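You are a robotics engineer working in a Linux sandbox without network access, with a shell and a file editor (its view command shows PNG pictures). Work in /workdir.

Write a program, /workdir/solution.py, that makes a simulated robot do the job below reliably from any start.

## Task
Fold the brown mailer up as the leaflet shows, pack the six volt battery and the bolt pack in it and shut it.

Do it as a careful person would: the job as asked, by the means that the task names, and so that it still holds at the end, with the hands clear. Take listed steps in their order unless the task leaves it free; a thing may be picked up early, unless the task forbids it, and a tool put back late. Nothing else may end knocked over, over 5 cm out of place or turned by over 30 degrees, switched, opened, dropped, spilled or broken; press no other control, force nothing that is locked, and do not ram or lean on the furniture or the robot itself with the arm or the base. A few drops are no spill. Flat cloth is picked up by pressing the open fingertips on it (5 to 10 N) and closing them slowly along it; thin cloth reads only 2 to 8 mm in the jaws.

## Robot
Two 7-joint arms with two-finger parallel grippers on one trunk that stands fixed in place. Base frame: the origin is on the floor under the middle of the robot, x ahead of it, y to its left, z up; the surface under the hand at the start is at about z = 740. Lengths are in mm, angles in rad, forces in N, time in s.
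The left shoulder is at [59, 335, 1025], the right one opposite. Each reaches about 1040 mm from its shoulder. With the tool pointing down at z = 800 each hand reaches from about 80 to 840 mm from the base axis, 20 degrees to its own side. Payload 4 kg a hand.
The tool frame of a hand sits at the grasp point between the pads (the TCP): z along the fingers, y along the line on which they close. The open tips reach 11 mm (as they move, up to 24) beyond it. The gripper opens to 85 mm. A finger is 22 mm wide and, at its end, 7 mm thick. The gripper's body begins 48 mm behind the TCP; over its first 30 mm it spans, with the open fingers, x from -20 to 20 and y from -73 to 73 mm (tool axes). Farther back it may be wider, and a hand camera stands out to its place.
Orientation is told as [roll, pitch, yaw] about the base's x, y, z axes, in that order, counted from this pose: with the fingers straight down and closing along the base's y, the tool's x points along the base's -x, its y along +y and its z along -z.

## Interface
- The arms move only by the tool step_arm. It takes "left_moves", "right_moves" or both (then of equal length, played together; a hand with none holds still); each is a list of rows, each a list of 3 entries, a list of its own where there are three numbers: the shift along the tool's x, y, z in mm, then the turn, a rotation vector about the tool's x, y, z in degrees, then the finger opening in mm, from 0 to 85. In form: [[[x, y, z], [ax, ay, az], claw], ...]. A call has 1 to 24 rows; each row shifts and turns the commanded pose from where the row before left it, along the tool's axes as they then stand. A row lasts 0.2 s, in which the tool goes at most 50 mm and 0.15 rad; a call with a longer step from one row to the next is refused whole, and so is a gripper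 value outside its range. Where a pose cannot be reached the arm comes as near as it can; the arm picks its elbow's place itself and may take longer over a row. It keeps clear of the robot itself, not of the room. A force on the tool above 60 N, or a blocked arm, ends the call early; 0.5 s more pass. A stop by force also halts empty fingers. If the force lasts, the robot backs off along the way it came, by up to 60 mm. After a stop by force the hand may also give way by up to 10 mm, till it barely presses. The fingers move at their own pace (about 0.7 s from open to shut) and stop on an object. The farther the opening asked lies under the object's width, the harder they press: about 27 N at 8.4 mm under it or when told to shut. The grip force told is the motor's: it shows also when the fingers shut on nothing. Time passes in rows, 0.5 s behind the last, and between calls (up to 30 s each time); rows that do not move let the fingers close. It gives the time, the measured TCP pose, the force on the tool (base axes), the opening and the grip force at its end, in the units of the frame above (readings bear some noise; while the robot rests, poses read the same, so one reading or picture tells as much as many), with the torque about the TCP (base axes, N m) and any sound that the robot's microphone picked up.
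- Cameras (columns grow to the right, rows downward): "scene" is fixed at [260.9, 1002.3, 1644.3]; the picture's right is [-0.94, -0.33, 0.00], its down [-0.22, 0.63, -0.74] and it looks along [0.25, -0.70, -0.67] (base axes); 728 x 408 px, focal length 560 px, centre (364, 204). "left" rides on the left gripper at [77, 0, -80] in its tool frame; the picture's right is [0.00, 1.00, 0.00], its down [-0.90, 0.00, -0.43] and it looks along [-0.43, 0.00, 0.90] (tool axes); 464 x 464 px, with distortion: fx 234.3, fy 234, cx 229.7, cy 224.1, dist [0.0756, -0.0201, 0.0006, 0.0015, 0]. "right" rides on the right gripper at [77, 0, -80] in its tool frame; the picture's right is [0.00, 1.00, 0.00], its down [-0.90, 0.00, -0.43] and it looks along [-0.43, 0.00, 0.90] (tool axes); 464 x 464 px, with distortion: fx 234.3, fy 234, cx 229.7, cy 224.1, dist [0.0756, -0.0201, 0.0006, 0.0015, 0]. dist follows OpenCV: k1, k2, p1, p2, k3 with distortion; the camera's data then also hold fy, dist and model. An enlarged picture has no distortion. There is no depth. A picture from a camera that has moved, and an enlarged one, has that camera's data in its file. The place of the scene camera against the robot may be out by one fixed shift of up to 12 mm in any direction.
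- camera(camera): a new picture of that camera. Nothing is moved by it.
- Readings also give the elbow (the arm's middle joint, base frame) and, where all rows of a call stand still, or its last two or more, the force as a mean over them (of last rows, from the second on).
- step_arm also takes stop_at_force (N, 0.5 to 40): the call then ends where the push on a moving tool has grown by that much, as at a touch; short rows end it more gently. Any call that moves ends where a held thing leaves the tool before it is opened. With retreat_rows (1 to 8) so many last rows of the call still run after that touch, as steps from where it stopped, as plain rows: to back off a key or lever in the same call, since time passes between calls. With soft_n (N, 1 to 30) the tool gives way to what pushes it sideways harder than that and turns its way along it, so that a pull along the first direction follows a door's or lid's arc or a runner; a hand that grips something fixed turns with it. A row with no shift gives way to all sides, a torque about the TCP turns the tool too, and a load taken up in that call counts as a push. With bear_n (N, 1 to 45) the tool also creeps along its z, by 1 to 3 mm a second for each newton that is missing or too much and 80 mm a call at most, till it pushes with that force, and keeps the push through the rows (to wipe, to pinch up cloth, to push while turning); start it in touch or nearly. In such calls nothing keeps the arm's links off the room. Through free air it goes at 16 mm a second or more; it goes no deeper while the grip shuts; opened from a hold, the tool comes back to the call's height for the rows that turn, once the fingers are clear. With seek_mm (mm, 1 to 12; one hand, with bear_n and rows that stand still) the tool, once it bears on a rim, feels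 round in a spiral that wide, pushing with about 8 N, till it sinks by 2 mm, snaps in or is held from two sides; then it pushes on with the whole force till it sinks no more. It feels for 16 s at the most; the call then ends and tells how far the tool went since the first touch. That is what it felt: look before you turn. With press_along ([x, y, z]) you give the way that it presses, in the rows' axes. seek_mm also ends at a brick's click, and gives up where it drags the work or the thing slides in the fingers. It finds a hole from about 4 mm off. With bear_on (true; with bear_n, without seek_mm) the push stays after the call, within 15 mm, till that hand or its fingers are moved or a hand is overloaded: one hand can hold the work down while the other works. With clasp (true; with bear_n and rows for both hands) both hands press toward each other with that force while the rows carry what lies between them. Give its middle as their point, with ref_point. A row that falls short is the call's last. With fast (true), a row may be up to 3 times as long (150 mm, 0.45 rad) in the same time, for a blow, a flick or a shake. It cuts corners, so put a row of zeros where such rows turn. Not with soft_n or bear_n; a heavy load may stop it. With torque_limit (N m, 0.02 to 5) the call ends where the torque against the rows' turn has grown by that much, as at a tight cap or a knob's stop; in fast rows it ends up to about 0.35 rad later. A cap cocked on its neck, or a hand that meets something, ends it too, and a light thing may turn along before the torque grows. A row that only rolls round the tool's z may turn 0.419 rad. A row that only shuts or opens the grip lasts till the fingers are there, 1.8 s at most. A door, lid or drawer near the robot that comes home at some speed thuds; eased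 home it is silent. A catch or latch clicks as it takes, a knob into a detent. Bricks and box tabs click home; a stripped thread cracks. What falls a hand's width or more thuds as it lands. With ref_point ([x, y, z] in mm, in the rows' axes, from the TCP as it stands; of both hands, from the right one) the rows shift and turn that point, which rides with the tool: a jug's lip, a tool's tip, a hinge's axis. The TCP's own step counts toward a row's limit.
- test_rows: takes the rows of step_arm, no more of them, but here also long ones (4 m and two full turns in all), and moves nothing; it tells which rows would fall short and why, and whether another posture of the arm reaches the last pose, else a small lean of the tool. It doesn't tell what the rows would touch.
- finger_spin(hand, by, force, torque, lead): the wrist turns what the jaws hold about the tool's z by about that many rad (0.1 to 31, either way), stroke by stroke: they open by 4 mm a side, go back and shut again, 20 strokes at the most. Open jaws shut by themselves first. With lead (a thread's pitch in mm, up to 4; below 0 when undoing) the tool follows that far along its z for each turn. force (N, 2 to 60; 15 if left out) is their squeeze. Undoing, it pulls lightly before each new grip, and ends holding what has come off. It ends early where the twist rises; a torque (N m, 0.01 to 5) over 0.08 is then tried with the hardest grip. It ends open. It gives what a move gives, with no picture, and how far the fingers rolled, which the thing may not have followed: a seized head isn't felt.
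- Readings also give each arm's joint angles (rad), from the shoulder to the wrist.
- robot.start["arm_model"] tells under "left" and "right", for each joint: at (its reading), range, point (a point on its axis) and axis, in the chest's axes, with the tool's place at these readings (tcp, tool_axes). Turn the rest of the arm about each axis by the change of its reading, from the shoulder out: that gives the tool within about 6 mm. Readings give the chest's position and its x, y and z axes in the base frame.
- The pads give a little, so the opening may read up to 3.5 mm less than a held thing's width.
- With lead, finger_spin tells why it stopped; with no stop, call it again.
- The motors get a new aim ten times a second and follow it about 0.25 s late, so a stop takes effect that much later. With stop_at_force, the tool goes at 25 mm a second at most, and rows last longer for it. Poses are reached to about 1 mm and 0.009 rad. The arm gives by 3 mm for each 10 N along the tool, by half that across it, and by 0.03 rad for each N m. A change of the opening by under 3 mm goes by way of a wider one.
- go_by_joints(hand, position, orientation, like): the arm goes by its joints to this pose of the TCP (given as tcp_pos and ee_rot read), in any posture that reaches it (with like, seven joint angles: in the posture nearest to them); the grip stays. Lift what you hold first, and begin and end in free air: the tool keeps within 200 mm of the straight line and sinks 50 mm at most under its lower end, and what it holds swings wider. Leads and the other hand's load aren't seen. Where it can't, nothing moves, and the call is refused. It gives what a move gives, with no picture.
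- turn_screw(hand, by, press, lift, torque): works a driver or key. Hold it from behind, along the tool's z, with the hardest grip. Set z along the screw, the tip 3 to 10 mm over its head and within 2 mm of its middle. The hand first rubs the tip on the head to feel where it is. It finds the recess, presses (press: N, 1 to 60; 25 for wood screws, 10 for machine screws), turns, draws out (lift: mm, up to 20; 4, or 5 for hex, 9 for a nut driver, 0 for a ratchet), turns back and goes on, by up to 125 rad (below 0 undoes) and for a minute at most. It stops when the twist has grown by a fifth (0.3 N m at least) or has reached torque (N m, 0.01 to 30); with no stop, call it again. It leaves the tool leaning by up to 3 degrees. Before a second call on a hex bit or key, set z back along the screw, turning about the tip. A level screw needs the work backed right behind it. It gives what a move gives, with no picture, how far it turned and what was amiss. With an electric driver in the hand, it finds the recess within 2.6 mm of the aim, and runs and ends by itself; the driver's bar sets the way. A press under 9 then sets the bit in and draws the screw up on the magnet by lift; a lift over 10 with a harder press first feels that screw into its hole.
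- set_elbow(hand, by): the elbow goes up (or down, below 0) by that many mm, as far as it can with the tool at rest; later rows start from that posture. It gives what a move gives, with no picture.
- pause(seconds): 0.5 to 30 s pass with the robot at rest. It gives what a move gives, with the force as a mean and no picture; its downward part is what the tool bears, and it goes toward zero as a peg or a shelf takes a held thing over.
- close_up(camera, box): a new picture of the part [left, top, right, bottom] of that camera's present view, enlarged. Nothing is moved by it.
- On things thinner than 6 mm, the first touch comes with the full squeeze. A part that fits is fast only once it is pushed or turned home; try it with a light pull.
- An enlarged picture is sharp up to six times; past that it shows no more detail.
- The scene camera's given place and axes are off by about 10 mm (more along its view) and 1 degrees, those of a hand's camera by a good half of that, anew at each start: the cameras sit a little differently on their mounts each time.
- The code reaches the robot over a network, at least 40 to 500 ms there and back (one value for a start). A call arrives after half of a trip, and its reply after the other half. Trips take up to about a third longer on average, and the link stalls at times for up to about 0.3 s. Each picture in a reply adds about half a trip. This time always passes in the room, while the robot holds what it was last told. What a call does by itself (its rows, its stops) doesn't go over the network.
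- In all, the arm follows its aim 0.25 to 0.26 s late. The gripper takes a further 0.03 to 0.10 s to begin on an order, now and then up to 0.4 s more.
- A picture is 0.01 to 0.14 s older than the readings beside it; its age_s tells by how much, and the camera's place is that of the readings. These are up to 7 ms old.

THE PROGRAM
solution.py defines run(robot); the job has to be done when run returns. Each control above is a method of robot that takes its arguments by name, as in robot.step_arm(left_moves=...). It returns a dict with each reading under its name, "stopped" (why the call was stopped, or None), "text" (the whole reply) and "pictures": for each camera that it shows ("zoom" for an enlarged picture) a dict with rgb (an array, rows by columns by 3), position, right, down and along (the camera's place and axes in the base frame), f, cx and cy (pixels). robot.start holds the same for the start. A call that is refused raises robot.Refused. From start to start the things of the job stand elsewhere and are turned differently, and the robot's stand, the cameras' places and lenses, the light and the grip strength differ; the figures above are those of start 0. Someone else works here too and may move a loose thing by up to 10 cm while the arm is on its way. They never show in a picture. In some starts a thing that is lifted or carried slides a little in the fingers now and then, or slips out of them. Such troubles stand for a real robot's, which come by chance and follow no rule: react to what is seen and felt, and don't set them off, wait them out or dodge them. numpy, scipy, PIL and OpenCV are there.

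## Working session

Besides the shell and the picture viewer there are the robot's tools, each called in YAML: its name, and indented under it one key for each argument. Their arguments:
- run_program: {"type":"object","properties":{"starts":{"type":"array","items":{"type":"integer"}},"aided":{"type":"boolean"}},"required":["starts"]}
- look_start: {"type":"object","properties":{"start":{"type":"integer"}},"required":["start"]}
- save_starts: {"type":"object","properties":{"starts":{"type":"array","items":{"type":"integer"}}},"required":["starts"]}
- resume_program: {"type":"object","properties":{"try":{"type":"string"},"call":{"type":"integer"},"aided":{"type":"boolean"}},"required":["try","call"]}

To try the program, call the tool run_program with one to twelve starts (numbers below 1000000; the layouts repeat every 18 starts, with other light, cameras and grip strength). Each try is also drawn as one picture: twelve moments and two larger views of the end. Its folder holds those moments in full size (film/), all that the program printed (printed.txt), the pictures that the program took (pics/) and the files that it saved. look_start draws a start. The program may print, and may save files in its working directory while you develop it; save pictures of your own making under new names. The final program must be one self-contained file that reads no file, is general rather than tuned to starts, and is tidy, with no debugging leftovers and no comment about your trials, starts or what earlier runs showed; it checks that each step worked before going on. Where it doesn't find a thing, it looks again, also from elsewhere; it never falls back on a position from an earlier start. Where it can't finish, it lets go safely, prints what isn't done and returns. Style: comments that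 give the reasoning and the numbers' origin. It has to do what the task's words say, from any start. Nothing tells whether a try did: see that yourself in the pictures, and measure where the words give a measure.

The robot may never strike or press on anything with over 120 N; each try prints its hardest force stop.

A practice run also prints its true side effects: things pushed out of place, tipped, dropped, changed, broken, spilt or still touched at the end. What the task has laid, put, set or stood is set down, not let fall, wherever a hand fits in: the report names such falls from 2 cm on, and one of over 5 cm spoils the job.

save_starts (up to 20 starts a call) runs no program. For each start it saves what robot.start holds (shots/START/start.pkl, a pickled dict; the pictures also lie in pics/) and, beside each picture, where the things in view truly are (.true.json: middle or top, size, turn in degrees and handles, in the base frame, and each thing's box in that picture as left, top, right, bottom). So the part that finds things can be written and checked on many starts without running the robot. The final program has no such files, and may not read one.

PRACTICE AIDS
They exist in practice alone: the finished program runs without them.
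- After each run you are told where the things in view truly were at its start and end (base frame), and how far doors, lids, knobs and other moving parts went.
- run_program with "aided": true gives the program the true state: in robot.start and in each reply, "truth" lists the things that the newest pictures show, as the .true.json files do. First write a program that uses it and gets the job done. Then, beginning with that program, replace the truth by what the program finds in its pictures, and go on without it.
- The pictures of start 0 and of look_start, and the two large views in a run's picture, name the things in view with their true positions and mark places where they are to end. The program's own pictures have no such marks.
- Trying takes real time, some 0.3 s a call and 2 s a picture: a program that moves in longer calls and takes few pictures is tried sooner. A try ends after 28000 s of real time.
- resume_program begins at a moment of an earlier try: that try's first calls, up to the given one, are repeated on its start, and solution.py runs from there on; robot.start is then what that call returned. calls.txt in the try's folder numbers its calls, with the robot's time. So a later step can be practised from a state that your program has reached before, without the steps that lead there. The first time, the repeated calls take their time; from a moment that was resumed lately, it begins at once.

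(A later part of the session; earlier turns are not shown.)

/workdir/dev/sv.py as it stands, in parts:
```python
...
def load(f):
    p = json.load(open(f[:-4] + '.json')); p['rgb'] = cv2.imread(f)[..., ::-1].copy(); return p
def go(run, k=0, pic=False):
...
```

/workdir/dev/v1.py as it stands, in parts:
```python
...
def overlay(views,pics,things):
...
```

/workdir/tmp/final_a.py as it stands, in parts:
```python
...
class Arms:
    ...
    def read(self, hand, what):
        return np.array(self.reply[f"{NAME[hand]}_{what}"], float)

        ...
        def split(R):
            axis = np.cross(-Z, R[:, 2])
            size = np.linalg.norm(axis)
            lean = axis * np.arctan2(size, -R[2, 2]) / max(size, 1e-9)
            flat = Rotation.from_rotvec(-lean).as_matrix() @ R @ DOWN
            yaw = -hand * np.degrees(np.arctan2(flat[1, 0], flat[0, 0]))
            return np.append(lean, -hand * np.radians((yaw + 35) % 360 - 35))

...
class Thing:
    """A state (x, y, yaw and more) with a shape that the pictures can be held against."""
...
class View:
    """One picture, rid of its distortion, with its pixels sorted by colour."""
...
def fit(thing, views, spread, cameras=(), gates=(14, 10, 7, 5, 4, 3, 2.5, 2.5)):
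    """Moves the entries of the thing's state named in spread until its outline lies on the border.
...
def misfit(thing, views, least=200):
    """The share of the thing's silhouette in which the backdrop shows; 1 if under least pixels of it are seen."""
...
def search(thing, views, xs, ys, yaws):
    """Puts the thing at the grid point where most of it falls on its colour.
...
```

```bash
cd /workdir; cat src/c_vision.py; cat dev/sv.py; python3 -c "
from PIL import Image
import numpy as np
d='runs/049_start120/pics/'
ims=[Image.open(d+n).convert('RGB') for n in ('019_right.png','024_right.png','029_right.png')]
W=Image.new('RGB',(464*3,464))
for i,m in enumerate(ims): W.paste(m,(464*i,0))
W.save('tmp/v.png')"
```

```text
# ----------------------------------------------------------------------------
# The things, as convex solids. Sizes are measured on close-ups of them.
# ----------------------------------------------------------------------------

def rectangle(x0, x1, y0, y1):
    return [(x0, y0), (x1, y0), (x1, y1), (x0, y1)]


def prism(outline, z0, z1):
    return np.array([(x, y, z) for z in (z0, z1) for x, y in outline], float)


def blank_panels():
    """name: (parent, point on the crease, its axis, outline), in the flat blank.

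    x runs along the box, y from the front wall to the lid; a panel that comes
    in pairs is named with the sign of its x. The card is 3 thick and bends
    about its middle."""
    ear = [(90, 56.5), (136.5, 56.5), (140.3, 60), (140.3, 103), (116, 118), (90, 119.5)]
    wing = [(83, 125), (95, 127.5), (110, 136), (125, 150), (141.5, 170), (141.5, 199), (83, 220)]
    tuck = [(78, 227), (78, 266), (76.3, 274.4), (71.6, 281.6), (64.4, 286.3), (56, 288)]
    panels = {
        "base": (None, 0, X, rectangle(-93.3, 93.3, -54, 54)),
        "front": ("base", -54 * Y, -X, rectangle(-90, 90, -122, -54)),
        "back": ("base", 54 * Y, X, rectangle(-90, 90, 54, 122)),
        "lid": ("back", 122 * Y, X, rectangle(-83, 83, 122, 227)),
        "tuck": ("lid", 227 * Y, X, tuck + [(-x, y) for x, y in tuck[::-1]])}
    for s in (-1, 1):
        for name, parent, crease, outline in (
                ("front ear", "front", 90, [(x, -y) for x, y in ear]),
                ("back ear", "back", 90, ear),
                ("wing", "lid", 82, wing),
                ("outer", "base", 93.3, rectangle(93.3, 161.3, -55.5, 55.5)),
                ("top", ("outer", s), 161.3, rectangle(161.3, 168.2, -53, 53)),
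                ("inner", ("top", s), 168.2, [(168.2, -51), (234.3, -48.2), (234.3, 48.2), (168.2, 51)])):
            panels[name, s] = parent, s * crease * X, -s * Y, [(s * x, y) for x, y in outline]
    return {name: (parent, crease + 1.5 * Z, axis, prism(outline, 0, 3))
            for name, (parent, crease, axis, outline) in panels.items()}


PANELS = blank_panels()


class Thing:
    """A state (x, y, yaw and more) with a shape that the pictures can be held against."""

    def __init__(self, name, colour, size=None):
        self.name, self.colour, self.size = name, colour, size
        self.state = dict.fromkeys(("x", "y", "yaw", "z", "pitch"), 0.0)

    @property
    def frame(self):
        return Frame(self.state["x"], self.state["y"], self.state["yaw"])

    def shape(self, state):
        length, width, height = self.size
        return [prism(rectangle(-length / 2, length / 2, -width / 2, width / 2), 0, height)]

    def solids(self, state):
        R = rot(Z, state["yaw"]) @ rot(Y, state["pitch"])
        return [vec(state["x"], state["y"], TABLE + state["z"]) + solid @ R.T for solid in self.shape(state)]


class Mailer(Thing):
    """Its state also holds the angle of every crease."""

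    def __init__(self):
        super().__init__("mailer", "card")
        self.state.update(dict.fromkeys(PANELS, 0.0))

    def shape(self, state):
        placed, solids = {None: (np.eye(3), np.zeros(3))}, []
        for name, (parent, crease, axis, corners) in PANELS.items():
            R, t = placed[parent]
            Q = cv2.Rodrigues(axis * np.radians(state[name]))[0]
            R, t = placed[name] = R @ Q, t + R @ (crease - Q @ crease)
            solids.append(corners @ R.T + t)
        return solids


# ----------------------------------------------------------------------------
# Seeing. Everything stands out from the table by its hue, so things are placed
# by fitting their outline to the border between the two colours.
# ----------------------------------------------------------------------------

class View:
    """One picture, rid of its distortion, with its pixels sorted by colour."""

    def __init__(self, camera, picture):
        self.camera = camera
        self.position = np.array(picture["position"], float)
        self.axes = np.array([picture[k] for k in ("right", "down", "along")], float)
        self.f = vec(picture["f"], picture.get("fy", picture["f"]))
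        self.c = vec(picture["cx"], picture["cy"]) - 0.5
        rgb = np.asarray(picture["rgb"], np.float32)
        if picture.get("dist") is not None:
            K = np.array([[self.f[0], 0, self.c[0]], [0, self.f[1], self.c[1]], [0, 0, 1]])
            rgb = cv2.undistort(rgb, K, np.array(picture["dist"], float))
        rgb = cv2.GaussianBlur(rgb, (0, 0), 0.9) + 4
        self.size = np.array(rgb.shape[1::-1])
        # Log ratios red/green and green/blue hardly change in shadow.
        self.hue = np.log(rgb[..., :2] / rgb[..., 1:])
        lit = rgb.max(axis=2) > 48          # darker than that is gripper
        if camera.table_hue is None:
            camera.table_hue = self.table_hue(lit)
        u, v = np.moveaxis(self.hue - camera.table_hue, 2, 0)
        self.table = lit & (np.hypot(u, v) < 0.075)
        # Against the table, card reads (0.3, 0.33), grey and white things (0.15, 0.1),
        # the battery (-0.7, 0.6) and the pack (0.2, 1.3). Each share is 0 on the
        # table, 1 on the thing and a half on its border.
        self.share = {"card": (u + v) / 0.63, "green": (v - u) / 0.9, "yellow": v / 0.9}
        self.mask = {"card": lit & (u + v > 0.47) & (u > 0.2) & (abs(v - 1.15 * u) < 0.17),
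                     "green": lit & (v - u > 0.45) & (u < -0.12) & (v > 0.12),
                     "yellow": lit & (v > 0.7) & (u > 0) & (v > 2.3 * u)}
        self.backdrop = {colour: self.table | self.mask["card"] & (colour != "card") for colour in self.mask}
        # 1 where the colour is, -1 where it can't be, 0 where something may hide it.
        self.evidence = {colour: np.float32(mask) - self.backdrop[colour] for colour, mask in self.mask.items()}
        self.borders = {}

    def table_hue(self, lit):
        """The coolest large patch of colour where the work lies."""
        spots = np.mgrid[350:650:8, -560:560:8, TABLE:TABLE + 1].reshape(3, -1).T
        hues = self.sample(self.hue, spots)[self.sample(lit, spots)]
        warmth = hues.sum(axis=1)
        return np.median(hues[warmth < np.percentile(warmth, 10) + 0.08], axis=0)

    def project(self, points):
        shift, turn = self.camera.error[:3], cv2.Rodrigues(np.radians(self.camera.error[3:]))[0]
        q = ((points - self.position) @ self.axes.T - shift) @ turn
        return self.c + self.f * q[..., :2] / np.maximum(q[..., 2:], 1e-3), q[..., 2]

    def at(self, image, pixels):
        """The image's values at pixels; zero outside of it."""
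        inside = ((pixels > -0.5) & (pixels < self.size - 0.5)).all(axis=-1)
        u, v = np.moveaxis(np.where(inside[..., None], pixels + 0.5, 0).astype(int), -1, 0)
        return image[v, u] * inside.reshape(inside.shape + (1,) * (image.ndim - 2))

    def sample(self, image, points):
        return self.at(image, self.project(points)[0])

    def border(self, colour):
        """Points on the colour's border with the backdrop, and their outward normals."""
        if colour not in self.borders:
            share = self.share[colour]
            inner = (share > 0.5).astype(np.uint8)
            v, u = np.nonzero(inner - cv2.erode(inner, cv2.getStructuringElement(cv2.MORPH_CROSS, (3, 3))))
            slope = np.column_stack([cv2.Sobel(share, cv2.CV_32F, dx, 1 - dx)[v, u] for dx in (1, 0)]) / 8
            steep = np.linalg.norm(slope, axis=1, keepdims=True) + 1e-6
            normals = -slope / steep
            points = np.column_stack([u, v]) + normals * np.minimum((share[v, u, None] - 0.5) / steep, 1)
            keep = (self.at(self.mask[colour], points - 3 * normals)
                    & self.at(self.backdrop[colour], points + 4 * normals))
            self.borders[colour] = points[keep], normals[keep]
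        return self.borders[colour]

    def draw(self, solids):
        """The solids' silhouette, and the edges of their hulls as pairs of corner numbers."""
        pixels, depth = self.project(np.vstack(solids))
        image, edges, first = np.zeros(self.size[::-1], np.uint8), [], 0
        for solid in solids:
            own = np.arange(first, first + len(solid))
            first += len(solid)
            if depth[own].min() > 15:
                hull = own[cv2.convexHull(pixels[own].astype(np.float32), returnPoints=False)[:, 0]]
                cv2.fillConvexPoly(image, np.round(pixels[hull] * 16).astype(np.int32), 1, shift=4)
                edges += zip(hull, np.roll(hull, -1))
        return image, np.array(edges, int).reshape(-1, 2), pixels

    def match(self, colour, solids, gate):
        """Border points within gate pixels of the silhouette, each with its edge."""
        image, edges, pixels = self.draw(solids)
        points, normals = self.border(colour)
        start, run = pixels[edges[:, 0]], pixels[edges[:, 1]] - pixels[edges[:, 0]]
        length = np.linalg.norm(run, axis=1) + 1e-9
        counts = np.minimum(length / 1.5, 600).astype(int)
        edge = np.repeat(np.arange(len(edges)), counts)
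        t = (np.arange(len(edge)) - (np.cumsum(counts) - counts)[edge] + 0.5) / counts[edge]
        spots = start[edge] + run[edge] * t[:, None]
        outward = (run / length[:, None])[edge, ::-1] * (1, -1)
        free = self.at(1 - image, spots + 2.5 * outward) > 0
        if not free.any() or not len(points):
            return points[:0], edges[:0]
        # Normals count as well, so that a point does not take an edge that faces away.
        tree = cKDTree(np.hstack([spots, 1.5 * gate * outward])[free])
        distance, nearest = tree.query(np.hstack([points, 1.5 * gate * normals]))
        near = distance < 1.3 * gate
        return points[near], edges[edge[free][nearest[near]]]

    def offsets(self, corners, points, edges):
        pixels = self.project(corners)[0]
        a, run = pixels[edges[:, 0]], pixels[edges[:, 1]] - pixels[edges[:, 0]]
        d = points - a
        return (d[:, 0] * run[:, 1] - d[:, 1] * run[:, 0]) / (np.linalg.norm(run, axis=1) + 1e-9)


class Camera:
    def __init__(self, name, spread):
        self.name, self.spread, self.table_hue = name, spread, None
        self.error = np.zeros(6)            # shift and turn on its mount, in its own axes


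# How far a search's grid may leave a thing off, and the gates in pixels that draw it in from there.
ROUGHLY, WIDE_GATES = {"x": 30, "y": 30, "yaw": 20}, (24, 16, 12, 10)


def fit(thing, views, spread, cameras=(), gates=(14, 10, 7, 5, 4, 3, 2.5, 2.5)):
    """Moves the entries of the thing's state named in spread until its outline lies on the border.

    spread tells how far each may be off; the cameras given have their mounting
    error fitted too. Returns how far each entry may still be off."""
    keys = list(spread)
    prior = np.concatenate([[thing.state[k] for k in keys]] + [np.zeros(6) for _ in cameras])
    loose = np.concatenate([list(spread.values())] + [camera.spread for camera in cameras])
    p = np.concatenate([prior[:len(keys)]] + [camera.error for camera in cameras])

    def solids(p):
        thing.state.update(zip(keys, p))
        for camera, error in zip(cameras, p[len(keys):].reshape(-1, 6)):
            camera.error = error
        return thing.solids(thing.state)

    def offsets(p):
        corners = np.vstack(solids(p))
        return np.concatenate([view.offsets(corners, *pair) for view, pair in zip(views, pairs)])

    for gate in gates:
        pairs = [view.match(thing.colour, solids(p), gate) for view in views]
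        r = offsets(p)
        J = np.column_stack([(offsets(p + 0.01 * e) - r) / 0.01 for e in np.eye(len(p))])
        # Neighbouring points err together, so each counts as good to 3 pixels only.
        weighted = J.T / (1 + (2.5 * r / gate) ** 2) / 3 ** 2
        covariance = np.linalg.inv(weighted @ J + np.diag(1 / loose ** 2))
        p = p - covariance @ (weighted @ r + (p - prior) / loose ** 2)
    solids(p)
    return dict(zip(keys, np.sqrt(np.diag(covariance))))


def support(thing, views, state):
    solids = thing.solids(state)
    return sum(cv2.sumElems(view.evidence[thing.colour] * view.draw(solids)[0])[0] for view in views)


def misfit(thing, views, least=200):
    """The share of the thing's silhouette in which the backdrop shows; 1 if under least pixels of it are seen."""
    solids, right, wrong = thing.solids(thing.state), 0, 0
    for view in views:
        core = cv2.erode(view.draw(solids)[0], np.ones((5, 5), np.uint8)) > 0
        right += np.count_nonzero(core & view.mask[thing.colour])
        wrong += np.count_nonzero(core & view.backdrop[thing.colour])
    return wrong / max(right + wrong, 200) if right >= least else 1.0


def search(thing, views, xs, ys, yaws):
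    """Puts the thing at the grid point where most of it falls on its colour.

    Some 150 spots on it pick a place for each turn; the whole silhouette picks among those."""
    spots = np.vstack([(solid + solid.mean(axis=0) * k) / (1 + k)
                       for solid in thing.shape(thing.state) for k in (0.2, 1.5)])
    spots = spots[::max(1, len(spots) // 150) | 1]
    places = np.array([(x, y, TABLE + thing.state["z"]) for x in xs for y in ys])
    guesses = []
    for yaw in yaws:
        points = places[:, None] + spots @ rot(Z, yaw).T
        score = sum(view.sample(view.evidence[thing.colour], points).sum(axis=1) for view in views)
        guesses += [{"x": x, "y": y, "yaw": yaw} for x, y, _ in places[np.argsort(score)[-3:]]]
    thing.state.update(max(guesses, key=lambda guess: support(thing, views, thing.state | guess)))
# offline survey from a run's pictures: sv.py RUN [attempt] [pic]
import sys, glob, json
exec(''.join(open(f).read() for f in sorted(glob.glob('/workdir/src/[a-e]_*.py'))))
_src = open('/workdir/dev/v1.py').read(); exec(_src[_src.index('def overlay'):_src.index("if __name__")])
np.set_printoptions(precision=2, suppress=True, linewidth=200)
def load(f):
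    p = json.load(open(f[:-4] + '.json')); p['rgb'] = cv2.imread(f)[..., ::-1].copy(); return p
def go(run, k=0, pic=False):
    fs = sorted(glob.glob(f'/workdir/runs/{run}/pics/*.png'))
    scene = [f for f in fs if f.endswith('000_scene.png')][0]
    fs = [f for f in fs if '/000_' not in f][7 * k:7 * k + 7]
    cams = {h: Camera(NAME[h], vec(8, 8, 8, 0.6, 0.6, 0.6)) for h in NAME}; cams['scene'] = Camera("scene", vec(12, 12, 15, 1.2, 1.2, 1.2))
    View(cams['scene'], load(scene))
    pics = [load(f) for f in fs]
    views = [View(cams[LEFT if 'left' in f else RIGHT if 'right' in f else 'scene'], p) for f, p in zip(fs, pics)]
    blank = Mailer()
    search(blank, views[-3:], range(250, 780, 16), range(-300, 301, 16), range(0, 360, 10)); a = blank.frame.xyt
    spread = {"x": 30, "y": 30, "yaw": 20}
    fit(blank, views, spread, gates=(24, 16, 12, 10)); fit(blank, views, spread, list(cams.values()))
    print(run, a, blank.frame.xyt, np.array([misfit(blank, [v], 0) for v in views]), round(misfit(blank, views), 3), *[c.table_hue for c in cams.values()])
    if pic:
        ims = [cv2.resize(i, (i.shape[1] * 400 // i.shape[0], 400), interpolation=cv2.INTER_AREA) for i in overlay(views, pics, [blank])]
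        row = lambda a: cv2.resize(np.hstack(a), (1600, 400))
        cv2.imwrite('/workdir/tmp/sv.jpg', np.vstack([row(ims[:4]), row(ims[4:])]))
    return views, blank
if __name__ == '__main__':
    for r in sys.argv[1:]: go(r, 0, True)
```

View /workdir/tmp/v.png

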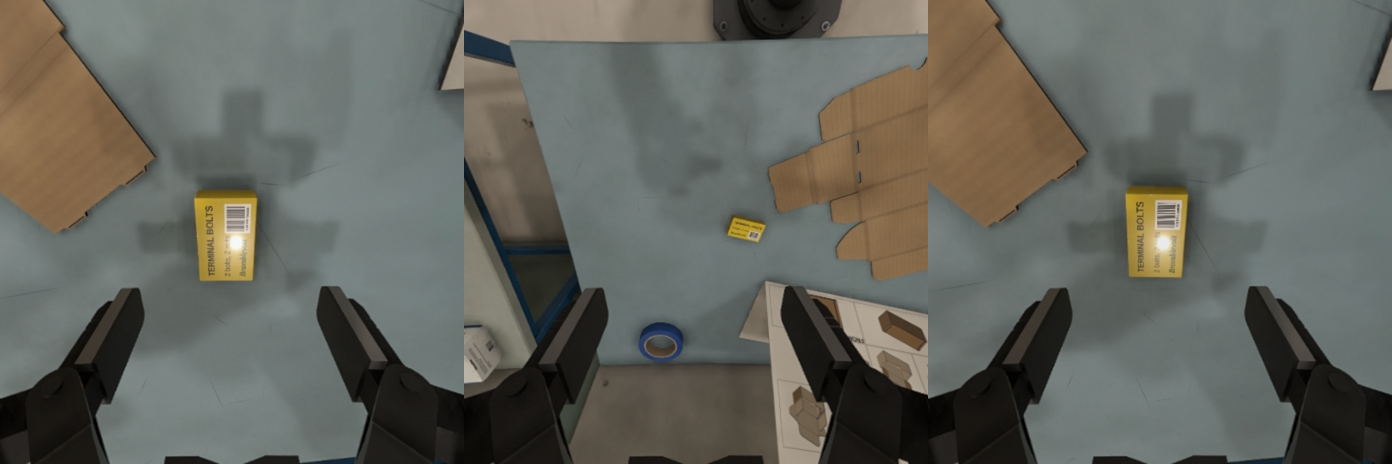

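```bash
cd /workdir; cat > tmp/f1.py <<'E'
import sys; sys.argv=['x']
exec(open('/workdir/dev/sv.py').read().split("if __name__ == '__main__':\n    for r")[0])
views,blank=go('049_start120')
cam=views[1].camera
p=load('/workdir/runs/049_start120/pics/019_right.png'); v=View(cam,p)
item=Thing("bolt pack","yellow",(66,40,18)); item.state.update(x=583,y=-198)
near=np.arange(-120,121,8)
search(item,[v],583+near,-198+near,range(0,180,20)); print(item.state)
u=fit(item,[v],{"x":20,"y":20,"yaw":20}); print(item.state,u,misfit(item,[v]))
im=np.zeros((464,464,3),np.uint8); im[v.table]=(90,60,0); im[v.mask['card']]=(0,80,160); im[v.mask['yellow']]=(0,255,255)
o=overlay([v],[p],[item])[0]
cv2.imwrite('/workdir/tmp/v.png',np.hstack([cv2.resize(im[150:320,150:320],(600,600),interpolation=0),cv2.resize(cv2.resize(o,(464,464))[150:320,150:320],(600,600))]))
E
python3 tmp/f1.py
```

```text
049_start120 [426.  68. 290.] [427.81  69.1  290.23] [0. 0. 0. 0. 0. 0. 0.] 0.001 [-0.07  0.03] [-0.08  0.02] [-0.1   0.02]
{'x': np.float64(583.0), 'y': np.float64(-198.0), 'yaw': 80, 'z': 0.0, 'pitch': 0.0}
{'x': np.float64(583.6482728349685), 'y': np.float64(-198.47196041541295), 'yaw': np.float64(74.98436159727821), 'z': 0.0, 'pitch': 0.0} {'x': np.float64(0.2233691771242827), 'y': np.float64(0.26941604064647856), 'yaw': np.float64(0.5481467848823498)} 0.1688911704312115
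```

View /workdir/tmp/v.png

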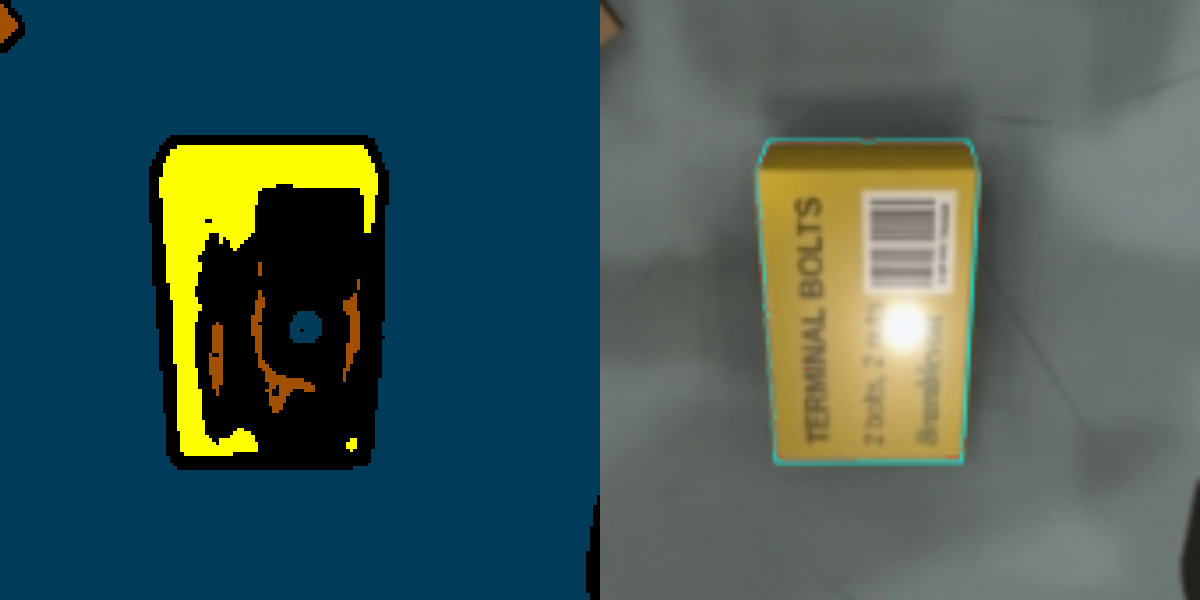

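```bash
cd /workdir; cat runs/049_start109/printed.txt | cut -c1-200; awk '{printf "%s:%s:%s ", $1,$2,substr($4,1,4)}' runs/049_start109/calls.txt | cut -c1-3800; echo; ls runs/049_start109/pics/*.png | xargs -n1 basename | tr '\n' ' ' | cut -c1-1800
```

```text
folding the back wall: the mailer does not look as expected
folding the back wall: the fingers missed the card
folding the back wall: the fingers missed the card
folding the back wall: the fingers missed the card
folding the back wall: the fingers missed the card
Not done: folding the back wall, folding the right ears, folding the left ears, locking the left side, locking the right side, packing the battery, packing the bolt pack, folding the left wing, foldin
1:3.0:go_b 2:18.9:go_b 3:24.3:step 4:24.4:came 5:24.5:came 6:27.5:step 7:27.6:came 8:27.7:came 9:30.7:step 10:30.8:came 11:30.9:came 12:31.0:clos 13:35.2:step 14:36.4:step 15:36.4:came 16:37.8:step 17:39.9:step 18:41.6:step 19:42.4:step 20:44.6:step 21:45.6:step 22:46.5:step 23:47.5:step 24:47.6:came 25:48.8:step 26:50.0:step 27:53.1:step 28:53.2:came 29:53.3:came 30:53.4:clos 31:55.4:step 32:57.2:step 33:59.5:step 34:64.5:step 35:66.8:step 36:68.0:step 37:71.2:step 38:71.2:came 39:71.4:came 40:71.5:clos 41:75.4:step 42:75.4:came 43:75.5:came 44:75.6:clos 45:77.0:step 46:79.2:step 47:80.5:step 48:81.7:step 49:86.1:step 50:87.8:step 51:87.9:came 52:88.0:came 53:88.1:clos 54:89.5:step 55:90.5:step 56:94.9:step 57:95.9:step 58:96.0:came 59:96.1:came 60:96.2:clos 61:101.6:step 62:108.2:paus 63:110.3:step 64:111.4:step 65:112.8:step 66:114.0:step 67:117.7:step 68:117.8:came 69:117.9:came 70:118.0:clos 71:124.4:step 72:125.6:step 73:125.6:came 74:125.7:came 75:125.8:clos 76:127.0:step 77:129.7:step 78:130.9:step 79:133.5:step 80:134.6:step 81:135.8:step 82:137.4:step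 83:140.9:step 84:141.8:step 85:144.5:step 86:147.7:step 87:147.8:came 88:147.9:came 89:148.0:clos 90:151.0:step 91:151.8:step 92:153.2:step 93:158.6:step 94:159.8:step 95:159.8:came 96:159.9:came 97:160.1:clos 98:166.5:step 99:167.7:step 100:167.8:came 101:167.9:came 102:168.0:clos 103:169.2:step 104:171.8:step 105:173.0:step 106:174.3:step 107:175.6:step 108:181.0:step 109:182.2:step 110:182.3:came 111:182.5:came 112:182.6:clos 113:189.1:step 114:190.2:step 115:190.3:came 116:190.4:came 117:190.5:clos 118:191.8:step 119:194.5:step 120:195.7:step 121:196.8:step 122:198.4:step 123:203.9:step 124:205.1:step 125:205.2:came 126:205.3:came 127:205.4:clos 128:212.1:step 129:213.3:step 130:213.3:came 131:213.5:came 132:213.6:clos 133:214.8:step 134:217.4:step 135:218.5:step 136:219.7:step 137:221.1:step 138:226.5:step 139:227.6:step 140:227.7:came 141:227.8:came 142:227.9:clos 143:234.4:step 144:235.6:step 145:235.7:came 146:235.8:came 147:235.9:clos 148:237.1:step 149:239.7:step 150:240.9:step 151:242.1:step 152:243.7:step 153:249.0:step 154:250.2:step 155:250.3:came 156:250.4:came 157:250.5:clos 

000_left.png 000_right.png 000_scene.png 006_left.png 007_right.png 009_left.png 010_right.png 013_left.png 014_right.png 015_zoom.png 019_left.png 030_left.png 035_left.png 036_right.png 037_zoom.png 047_left.png 048_right.png 049_zoom.png 052_left.png 053_right.png 054_zoom.png 063_left.png 064_right.png 065_zoom.png 071_left.png 072_right.png 073_zoom.png 084_left.png 085_right.png 086_zoom.png 090_left.png 091_right.png 092_zoom.png 106_left.png 107_right.png 108_zoom.png 116_left.png 117_right.png 118_zoom.png 121_left.png 122_right.png 123_zoom.png 133_left.png 134_right.png 135_zoom.png 138_left.png 139_right.png 140_zoom.png 150_left.png 151_right.png 152_zoom.png 155_left.png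 156_right.png 157_zoom.png 167_left.png 168_right.png 169_zoom.png 172_left.png 173_right.png 174_zoom.png 183_left.png 184_right.png 185_zoom.png 
```

View /workdir/runs/049_start109/film.png

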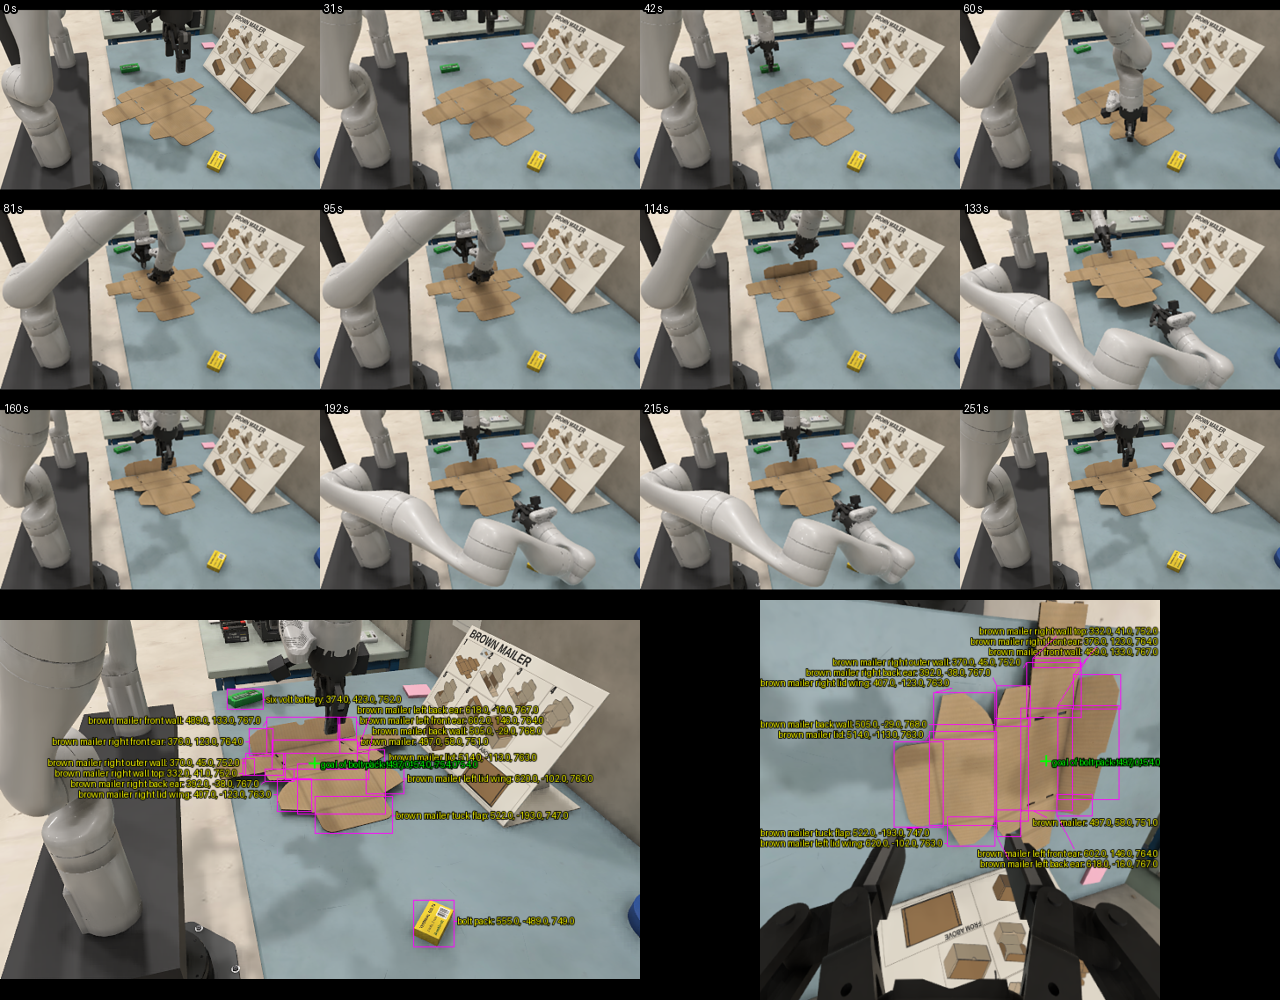

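```bash
cd /workdir; cat > dev/cat.py <<'E'
import sys
from PIL import Image
d=sys.argv[1]; ims=[Image.open(f'/workdir/runs/{d}/{n}' if '/' in n else f'/workdir/runs/{d}/pics/{n}.png').convert('RGB') for n in sys.argv[2:]]
H=460; ims=[m.resize((m.width*H//m.height,H)) for m in ims]
W=Image.new('RGB',(sum(m.width for m in ims),H)); x=0
for m in ims: W.paste(m,(x,0)); x+=m.width
W.save('/workdir/tmp/v.png')
E
python3 dev/cat.py 049_start109 106_left 107_right 108_zoom; ls runs/049_start109/film; cat src/d_poses.py
```

```text
00_0s.png
01_31s.png
02_42s.png
03_60s.png
04_81s.png
05_95s.png
06_114s.png
07_133s.png
08_160s.png
09_192s.png
10_215s.png
11_251s.png


# ----------------------------------------------------------------------------
# Poses of a hand in the mailer's frame, written for its right end (x > 0).
# ----------------------------------------------------------------------------

UPRIGHT = axes(-Z, -Y)                  # closes along the box, camera toward the front wall
ACROSS = axes(-Z, X)                    # closes across the box, camera outward
FROM_SIDE = rot(Y, 55) @ UPRIGHT        # as flat as the knuckles allow over the table
PACK_LEAN = 8                           # keeps the gripper's body off the upright lid
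ON_RIM = tip_at((98.5, 15, 70), rot(Y, 15) @ ACROSS)        # on the side wall, out of the lid's way
# Places to look from: ahead of the mailer's middle, out to the side, up, and the lean toward it.
VIEWPOINTS = [(-40, 260, 240, 18), (-110, 190, 300, 10), (20, 320, 200, 35)]
LOW_VIEWPOINT = (0, 235, 100, 55)


def leaning(way, lean):
    """Fingers pointing down and along a level way, the camera on top."""
    return axes(way * sin(lean) - Z * cos(lean), way * cos(lean) + Z * sin(lean))


def behind_wall(crease, way, angle, radius, R):
    """Shut fingers on the outer face of a wall that has risen by an angle toward a way."""
    along, normal = Z * sin(angle) - way * cos(angle), way * sin(angle) + Z * cos(angle)
    corners = [R[:, 0] * 11 * i + R[:, 1] * 7.5 * j for i in (-1, 1) for j in (-1, 1)]
    lead = max(corners, key=lambda corner: corner @ normal)
    if R[:, 2] @ normal > 0.95:         # lying flat, the outermost corner must stay on the wall
        out = max(corner @ along for corner in corners)
    else:
        out = lead @ along
    return tip_at(crease + along * (radius - out) - normal * (1.5 + lead @ normal), R)


def behind_flap(crease, turn, angle, radius, R):
    """Shut fingers on the outer face of a flap that swings inward about an upright crease."""
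    along, normal = vec(cos(angle), -turn * sin(angle), 0), vec(-sin(angle), -turn * cos(angle), 0)
    return corner_on(crease + along * radius - normal * 1.5, normal, R)


def behind_inner_wall(angle, radius):
    """Shut fingers on the inner wall, tipped inward from the top of the raised side."""
    along, normal = vec(-sin(angle), 0, cos(angle)), vec(-cos(angle), 0, -sin(angle))
    return corner_on(vec(91, 0, 70) + along * radius - normal * 4, normal, rot(Y, 55 - angle / 4) @ UPRIGHT)


def astride_side(angle):
    """Open fingers with one tip on the outer wall and one on the tipped inner wall."""
    slide = (angle - 60) / 10
    inner = vec(90, 0, 70) + vec(-sin(angle), 0, cos(angle)) * (40 + slide) + vec(cos(angle), 0, sin(angle)) * 4.5
    outer = vec(95.5, 0, 35 - slide)
    span = inner - outer
    R = rot(Y, np.degrees(np.arctan2(span[2], -span[0]))) @ UPRIGHT
    return tip_at((inner + outer) / 2, R, min(np.linalg.norm(span), 85))


def carried(item, point, lean=0):
    """An item held across the box with the tips at a point, the hand leaning to the front and inward."""
    return shifted(tip_at(point, rot(Y, -lean) @ rot(X, PACK_LEAN) @ UPRIGHT, item.size[1]), 0, opening=0)


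def on_lid(lid, along, above=0.0):
    """A point of the lid; at 0 degrees it stands upright over the back wall."""
    return vec(0, 54, 69.5) + rot(X, lid) @ vec(0, above, along)


def on_tuck(lid, tuck, along, above=0.0):
    return on_lid(lid, 105) + rot(X, lid + tuck) @ vec(0, above, along)


def tuck_pinch(lid, tuck, opening=0):
    """The tuck flap held by its end, from the side."""
    return tip_at(on_tuck(lid, tuck, 35) + 58 * X, rot(X, lid + tuck) @ axes(-X, -Z), opening)


def astride_lid(lid, tuck, slack=0):
    """Open fingers with one tip on the lid and one on the tuck flap."""
    back, front = on_lid(lid, 60, 1.5), on_tuck(lid, tuck, 38, 1.5)
    _, y, z = span = back - front
    R = rot(X, np.degrees(np.arctan2(z, y))) @ ACROSS
    return tip_at((back + front) / 2 + 18 * X, R, np.linalg.norm(span) + slack)


def closing_lid(lid, opening):
    """Open fingers with the rear tip on the lid and the other in the air before it."""
    return tip_at(on_lid(lid, 64, 1.5) + vec(18, -opening / 2, opening / 20), rot(X, -6) @ ACROSS, opening)


CENTRE = 44 * Y                         # of the circle round the flat blank, whose radius is 251
# Inner corners of the blank that face each other, each with the way out of it: beside
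# a front ear, and across from it beside the back ear or between wing and tuck flap.
NOTCH_PAIRS = [((vec(140.3 * s, -55.5, 0), vec(s, -1, 0)), other) for s in (-1, 1)
               for other in ((vec(-140.3 * s, 55.5, 0), vec(-s, 1, 0)), (vec(-78 * s, 221.8, 0), vec(-s, 0.7, 0)))]
# Angle of the flap, and how the hand leans outward and to the front there so that
# its knuckles clear the other panels. Back ears are pushed lower than front ears.
EAR_WAYS = {"back ear": (1, 20, [(-45, 55, -10), (-20, 55, -5), (0, 55, 0), (20, 55, 5), (40, 55, 10),
                                 (60, 50, 20), (80, 42, 27), (100, 32, 30), (120, 22, 30), (140, 12, 30),
                                 (155, 5, 30), (168, 5, 30)]),
            "front ear": (-1, 32, [(-45, 15, 10), (-20, 15, 10), (0, 15, 10), (30, 20, 5), (60, 20, 0),
                                   (90, 20, 0), (120, 15, -5), (140, 10, -8), (152, 5, -10), (162, 5, -10)])}
# The same for a wing, and where its crease is: the lid gives way backward under the push.
WING_WAY = [(-30, 55, -8, 58), (-10, 55, -4, 54), (10, 55, 0, 50), (30, 55, 8, 48), (50, 52, 15, 48),
            (70, 46, 22, 50), (90, 38, 27, 53), (110, 28, 28, 56), (130, 18, 25, 60), (145, 10, 22, 62),
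            (156, 5, 20, 62)]

# What a crease may be at when a look is to tell.
SIDE = ("outer", "top", "inner")
FLAP_ANGLES = range(-40, 131, 10)
LID_DOUBT = {"lid": (0, 20, 35, 50, 60, 70, 80, 90), "tuck": (0, 45, 60, 75, 90, 105)}


def side_doubt(hand):
    return {("outer", hand): range(0, 91, 15), ("top", hand): (0, 45, 90), ("inner", hand): (0, 30, 60, 90)}
```

View /workdir/tmp/v.png

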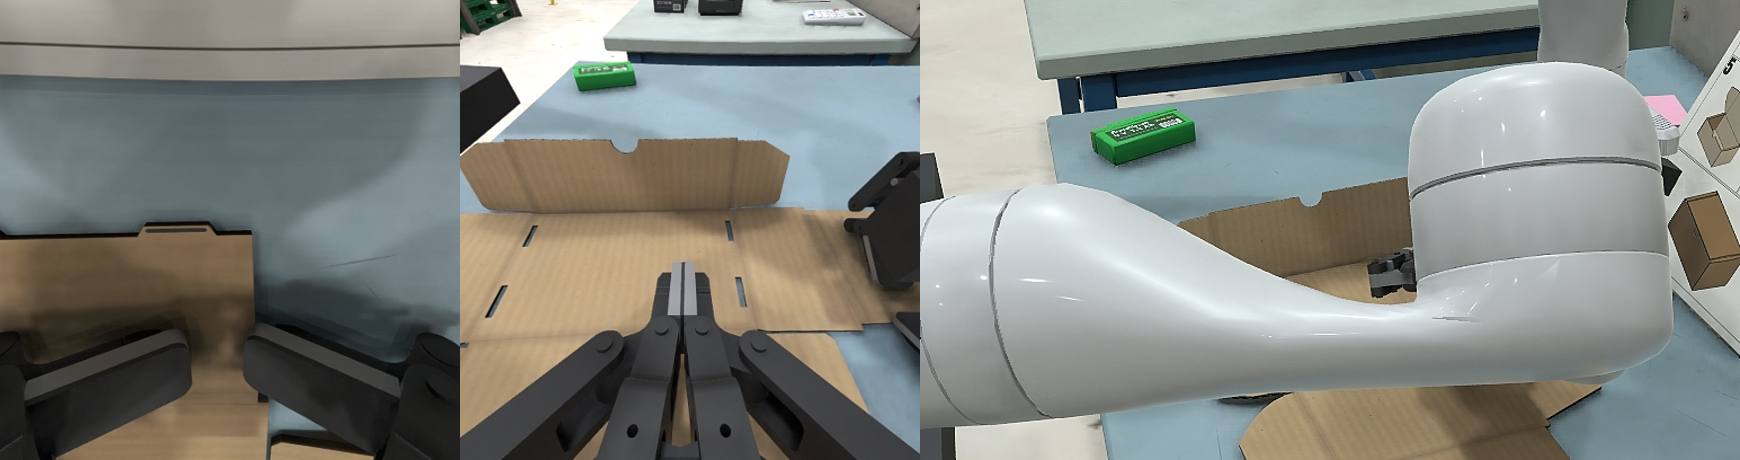

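```bash
cd /workdir; python3 dev/cat.py 049_start109 film/07_133s.png 090_left 091_right; cat dev/hooks.py | head -80
```

```text
# ======== development hooks (never part of the final program) ========
import pickle, os, sys, time, traceback
np.set_printoptions(precision=1, suppress=True, linewidth=250)
_src = open('/workdir/dev/v1.py').read()
exec(_src[_src.index('def overlay'):_src.index("if __name__")])
_LOG = open('log.txt', 'w', buffering=1)
_S = {'n': 0, 'truth': {}, 'live': {}, 't': 0}
TRACE = []; JOB = []; VERBOSE = 1; LAST = 99
def log(*a): print(f"[{_S['n']} {_S['t']:.0f}s]", *a, file=_LOG)
def caller():
    f = sys._getframe(2)
    while f and f.f_code.co_name in ('g', 'move', 'go', 'work', 'travel', 'rise', '<listcomp>', 'look', 'traced'): f = f.f_back
    return f.f_code.co_name
class Proxy:
    def __init__(s, r): s.r = r; s.start = r.start; s.Refused = r.Refused
    def __getattr__(s, k):
        f = getattr(s.r, k)
        def g(**kw):
            r = f(**kw); _S['n'] += 1; _S['t'] = r.get('time', _S['t'])
            if r.get('pictures'):
                t = {x['name']: x for x in r.get('truth') or []}; _S['live'].update(t); _S['truth'].update(t)
            if r.get('stopped'): log('STOP', caller(), r['stopped'][7:90])
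            for l in r['text'].splitlines():
                if k not in ('camera', 'close_up') and not l.startswith(('left_', 'right_', 'chest', 'time', 'left ', 'right ', 'stopped', 'stops so')) and l != 'taken': log('TEXT', caller(), l[:200])
            if k in ('step_arm', 'pause') and VERBOSE and (k == 'step_arm' or TRACE):
                log('  .', caller(), *[f"{h[0]} F{np.array(r[h+'_ft_force'])} g{r[h+'_finger_gap']} tip{local_tip(r, h)}" for h in ('left', 'right') if h + '_moves' in kw], s.trace() if TRACE and 'truth' in s.start else '')
            return r
        return g
    def trace(s):
        T = {}
        for c in ('scene', 'left', 'right'):
            T.update({x['name']: x for x in s.r.camera(camera=c).get('truth') or []}); _S['n'] += 1
            if all(tname(k) in T for k in TRACE[:2]): break
        o = '|T ' + ' '.join(f"{short(k)}={T[tname(k)]['now']:.1f}" for k in TRACE if tname(k) in T)
        try: o += f" {true_frame(T)}"
        except Exception: pass
        return o + f" t{T.get('brown mailer', {}).get('tilt')}"
def local_tip(r, h):
    R = Rotation.from_euler('xyz', r[h + '_ee_rot']).as_matrix() @ DOWN
    return JOB[0].mailer.frame.local(np.array(r[h + '_tcp_pos']) + R[:, 2] * reach(min(85, r[h + '_finger_gap'])))
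def short(k): return {'front': 'F', 'back': 'B'}.get(k, k) if isinstance(k, str) else 'lr'[k[1] > 0] + {'front ear': 'fe', 'back ear': 'be', 'wing': 'w', 'outer': 'o', 'top': 't', 'inner': 'i'}[k[0]]
def tname(k): return 'brown mailer ' + ({'front': 'front wall', 'back': 'back wall', 'lid': 'lid', 'tuck': 'tuck flap', 'base': '-'}[k] if isinstance(k, str) else NAME[k[1]] + ' ' + {'wing': 'lid wing', 'outer': 'outer wall', 'top': 'wall top', 'inner': 'inner wall'}.get(k[0], k[0]))
def report(j, tag):
    T = _S['live']; st = j.mailer.state; o = f"{tag} {j.mailer.frame.xyt}"
    if any('mailer' in k for k in T):
        try: o += f" err{wrap(j.mailer.frame.xyt - true_frame(T))} tilt{T.get('brown mailer', {}).get('tilt')}"
        except Exception: pass
    for k in PANELS:
        t = T.get(tname(k), {}).get('now')
        if abs(st[k]) > 3 or abs(t or 0) > 3: o += f" {short(k)}={st[k]:.0f}" + (f"/{t:.0f}" if t is not None else '')
    log(o)
_View = View
class View(_View):
    def __init__(s, c, p): super().__init__(c, p); s.pic = p
_views = Job.views
def views(j, thing): j.dbg = _views(j, thing); return j.dbg
Job.views = views
_hv = Job.hand_view
def hand_view(j, h): j.last_view = _hv(j, h); j.__dict__.setdefault('hv', []).append(j.last_view); del j.hv[:-3]; return j.last_view
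Job.hand_view = hand_view
def save_overlay(vs, name, things):
    ims = [cv2.resize(i, (i.shape[1] * 560 // i.shape[0], 560), interpolation=cv2.INTER_AREA) for i in overlay(vs, [v.pic for v in vs], things)]
    cv2.imwrite(f'{name}.jpg', np.hstack(ims))
_look = Job.look
def look(j, *a, **k):
    _S['live'] = {}; t0 = time.process_time(); ok = 'BAD'
    try: r = _look(j, *a, **k); ok = ''; return r
    finally:
      report(j, f"look{ok} {caller()} mf{misfit(j.mailer, j.dbg):.3f} c{time.process_time() - t0:.1f}")
      save_overlay(j.dbg, f"look{_S['n']:03d}", [j.mailer])
Job.look = look
def titem(h): return _S['live'].get({LEFT: 'six volt battery', RIGHT: 'bolt pack'}[h])
_find = Job.find
def find(j, h, *a, **k):
    _S['live'] = {}; r = _find(j, h, *a, **k); it = j.items[h]; t = titem(h)
    log('find', it.name, it.frame.xyt, t and wrap(it.frame.xyt - vec(*t['centre'][:2], t['yaw']), 180)); return r
Job.find = find
_slip = Job.slip
```

View /workdir/tmp/v.png

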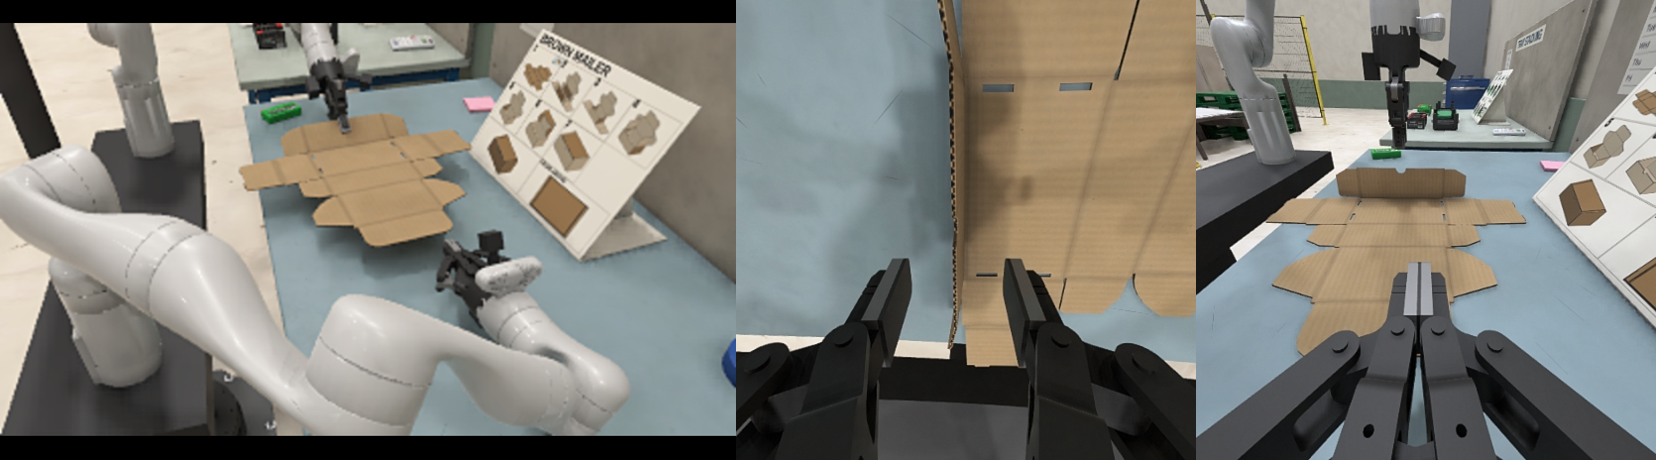

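```bash
cd /workdir; sed -n 80,140p dev/hooks.py; cat src/a_geo.py | sed -n 1,102p | grep -v '^$' | head -90
```

```text
_slip = Job.slip
def slip(j, h):
    _S['live'] = {}; r = _slip(j, h); t = titem(h); F = j.mailer.frame
    log('slip', np.array(r), t and (F.local(np.array(t['centre'])) - F.local(j.tip(h)), t['tilt'])); save_overlay([j.last_view], f"slip{_S['n']:03d}", [j.items[h]]); return r
Job.slip = slip
_li = Job.lies_inside
def lies_inside(j, h):
    r = _li(j, h); it = j.items[h]; t = _S['truth'].get({LEFT: 'six volt battery', RIGHT: 'bolt pack'}[h]); F = j.mailer.frame; v = j.hv[-3:-2]
    log('inside', r, F.local(it.frame.origin), f"{wrap(it.frame.yaw - F.yaw, 180):.0f} mf{misfit(it, v):.2f}", t and (F.local(np.array(t['centre'])), t['yaw'], t['tilt'])); save_overlay(v, f"inside{_S['n']:03d}", [it]); return r
Job.lies_inside = lies_inside
def traced(name, what):
    f = getattr(Job, name)
    def traced(j, *a):
        old = TRACE[:]; TRACE[:] = what(*a)
        try: return f(j, *a)
        finally: TRACE[:] = old
    setattr(Job, name, traced)
_complete = Job.complete
def complete(j, name, step):
    if not JOB: JOB.append(j)
    _S['stage'] = _S.get('stage', -1) + 1
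    if _S['stage'] >= LAST: return False
    log(f"=== {_S['stage']} {name}")
    def logged():
        try: step()
        except Exception as e:
            log('FAILED', name, repr(e), '' if isinstance(e, Failed) else traceback.format_exc()); raise
    r = _complete(j, name, logged)
    if _S['stage'] == 0 and r:
        report(j, 'survey'); log('edge', j.far_edge, *[c.error for c in j.cameras.values()]); cv2.imwrite('free.png', j.free.astype('u1') * 255)
    return r
Job.complete = complete
_run = run
def run(robot):
    p = Proxy(robot); _run(p)
    if 'truth' in robot.start:
        TRACE[:] = ['lid', 'tuck', 'front', 'back']; p.pause(seconds=20)
    log('=== end')
from itertools import product
import cv2
import numpy as np
from scipy.optimize import least_squares
from scipy.spatial import cKDTree
from scipy.spatial.transform import Rotation
# ----------------------------------------------------------------------------
# Geometry. Lengths are in mm, angles in degrees. A pose is (point, axes, opening).
# ----------------------------------------------------------------------------
TABLE = 740.0
X, Y, Z = np.eye(3)
DOWN = np.diag([-1.0, 1.0, -1.0])       # tool axes at roll = pitch = yaw = 0
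LEFT, RIGHT = -1, 1                     # a hand is named by the sign of its side
NAME = {LEFT: "left", RIGHT: "right"}
class Failed(Exception):
    """A step did not work."""
def vec(*a):
    return np.array(a, float)
def unit(v):
    return np.asarray(v, float) / np.linalg.norm(v)
def rot(axis, deg):
    return Rotation.from_rotvec(unit(axis) * np.radians(deg)).as_matrix()
def sin(deg):
    return np.sin(np.radians(deg))
def cos(deg):
    return np.cos(np.radians(deg))
def wrap(deg, period=360):
    return (deg + period / 2) % period - period / 2
def axes(along, camera):
    """Tool axes with the fingers pointing along one way and the camera toward another."""
    z = unit(along)
    x = unit(camera - z * (camera @ z))
    return np.column_stack([x, np.cross(z, x), z])
def reach(opening):
    """How far the tips stand beyond the TCP: 24 shut, 11 open, on the arc of a 57.5 link."""
    return np.sqrt(57.5 ** 2 - (opening / 2 - 5.5) ** 2) - 33.2
def tip_at(point, R, opening=0):
    """The pose that puts the middle between the fingertips at a point."""
    return np.asarray(point, float) - R[:, 2] * reach(opening), R, opening
def corner_on(point, normal, R):
    """The pose whose shut tip (22 by 15) touches a plane at a point, pushing along normal."""
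    lead = 11 * abs(R[:, 0] @ normal) + 7.5 * abs(R[:, 1] @ normal)
    return tip_at(point - normal * lead, R)
def shifted(pose, by, opening=None):
    return pose[0] + by, pose[1], pose[2] if opening is None else opening
def backed(pose, by, opening=None):
    """The pose drawn back along its own fingers."""
    return shifted(pose, -by * pose[1][:, 2], opening)
def turned(pose, centre, axis, deg):
    Q = rot(axis, deg)
    return centre + Q @ (pose[0] - centre), Q @ pose[1], pose[2]
class Frame:
    """Where a thing lies on the table: x, y and its turn."""
    def __init__(self, x, y, yaw):
        self.xyt = vec(x, y, yaw)
        self.origin, self.yaw, self.R = vec(x, y, TABLE), yaw, rot(Z, yaw)
    def point(self, p):
        return self.origin + np.asarray(p, float) @ self.R.T
    def local(self, p):
        return (p - self.origin) @ self.R
    def pose(self, pose, side=1):
        """A pose of this frame in the base frame; side -1 mirrors it in x first."""
        mirror = vec(side, 1, 1)
        R = mirror[:, None] * pose[1] * vec(1, side, 1)
        return self.point(mirror * pose[0]), self.R @ R, pose[2]
```

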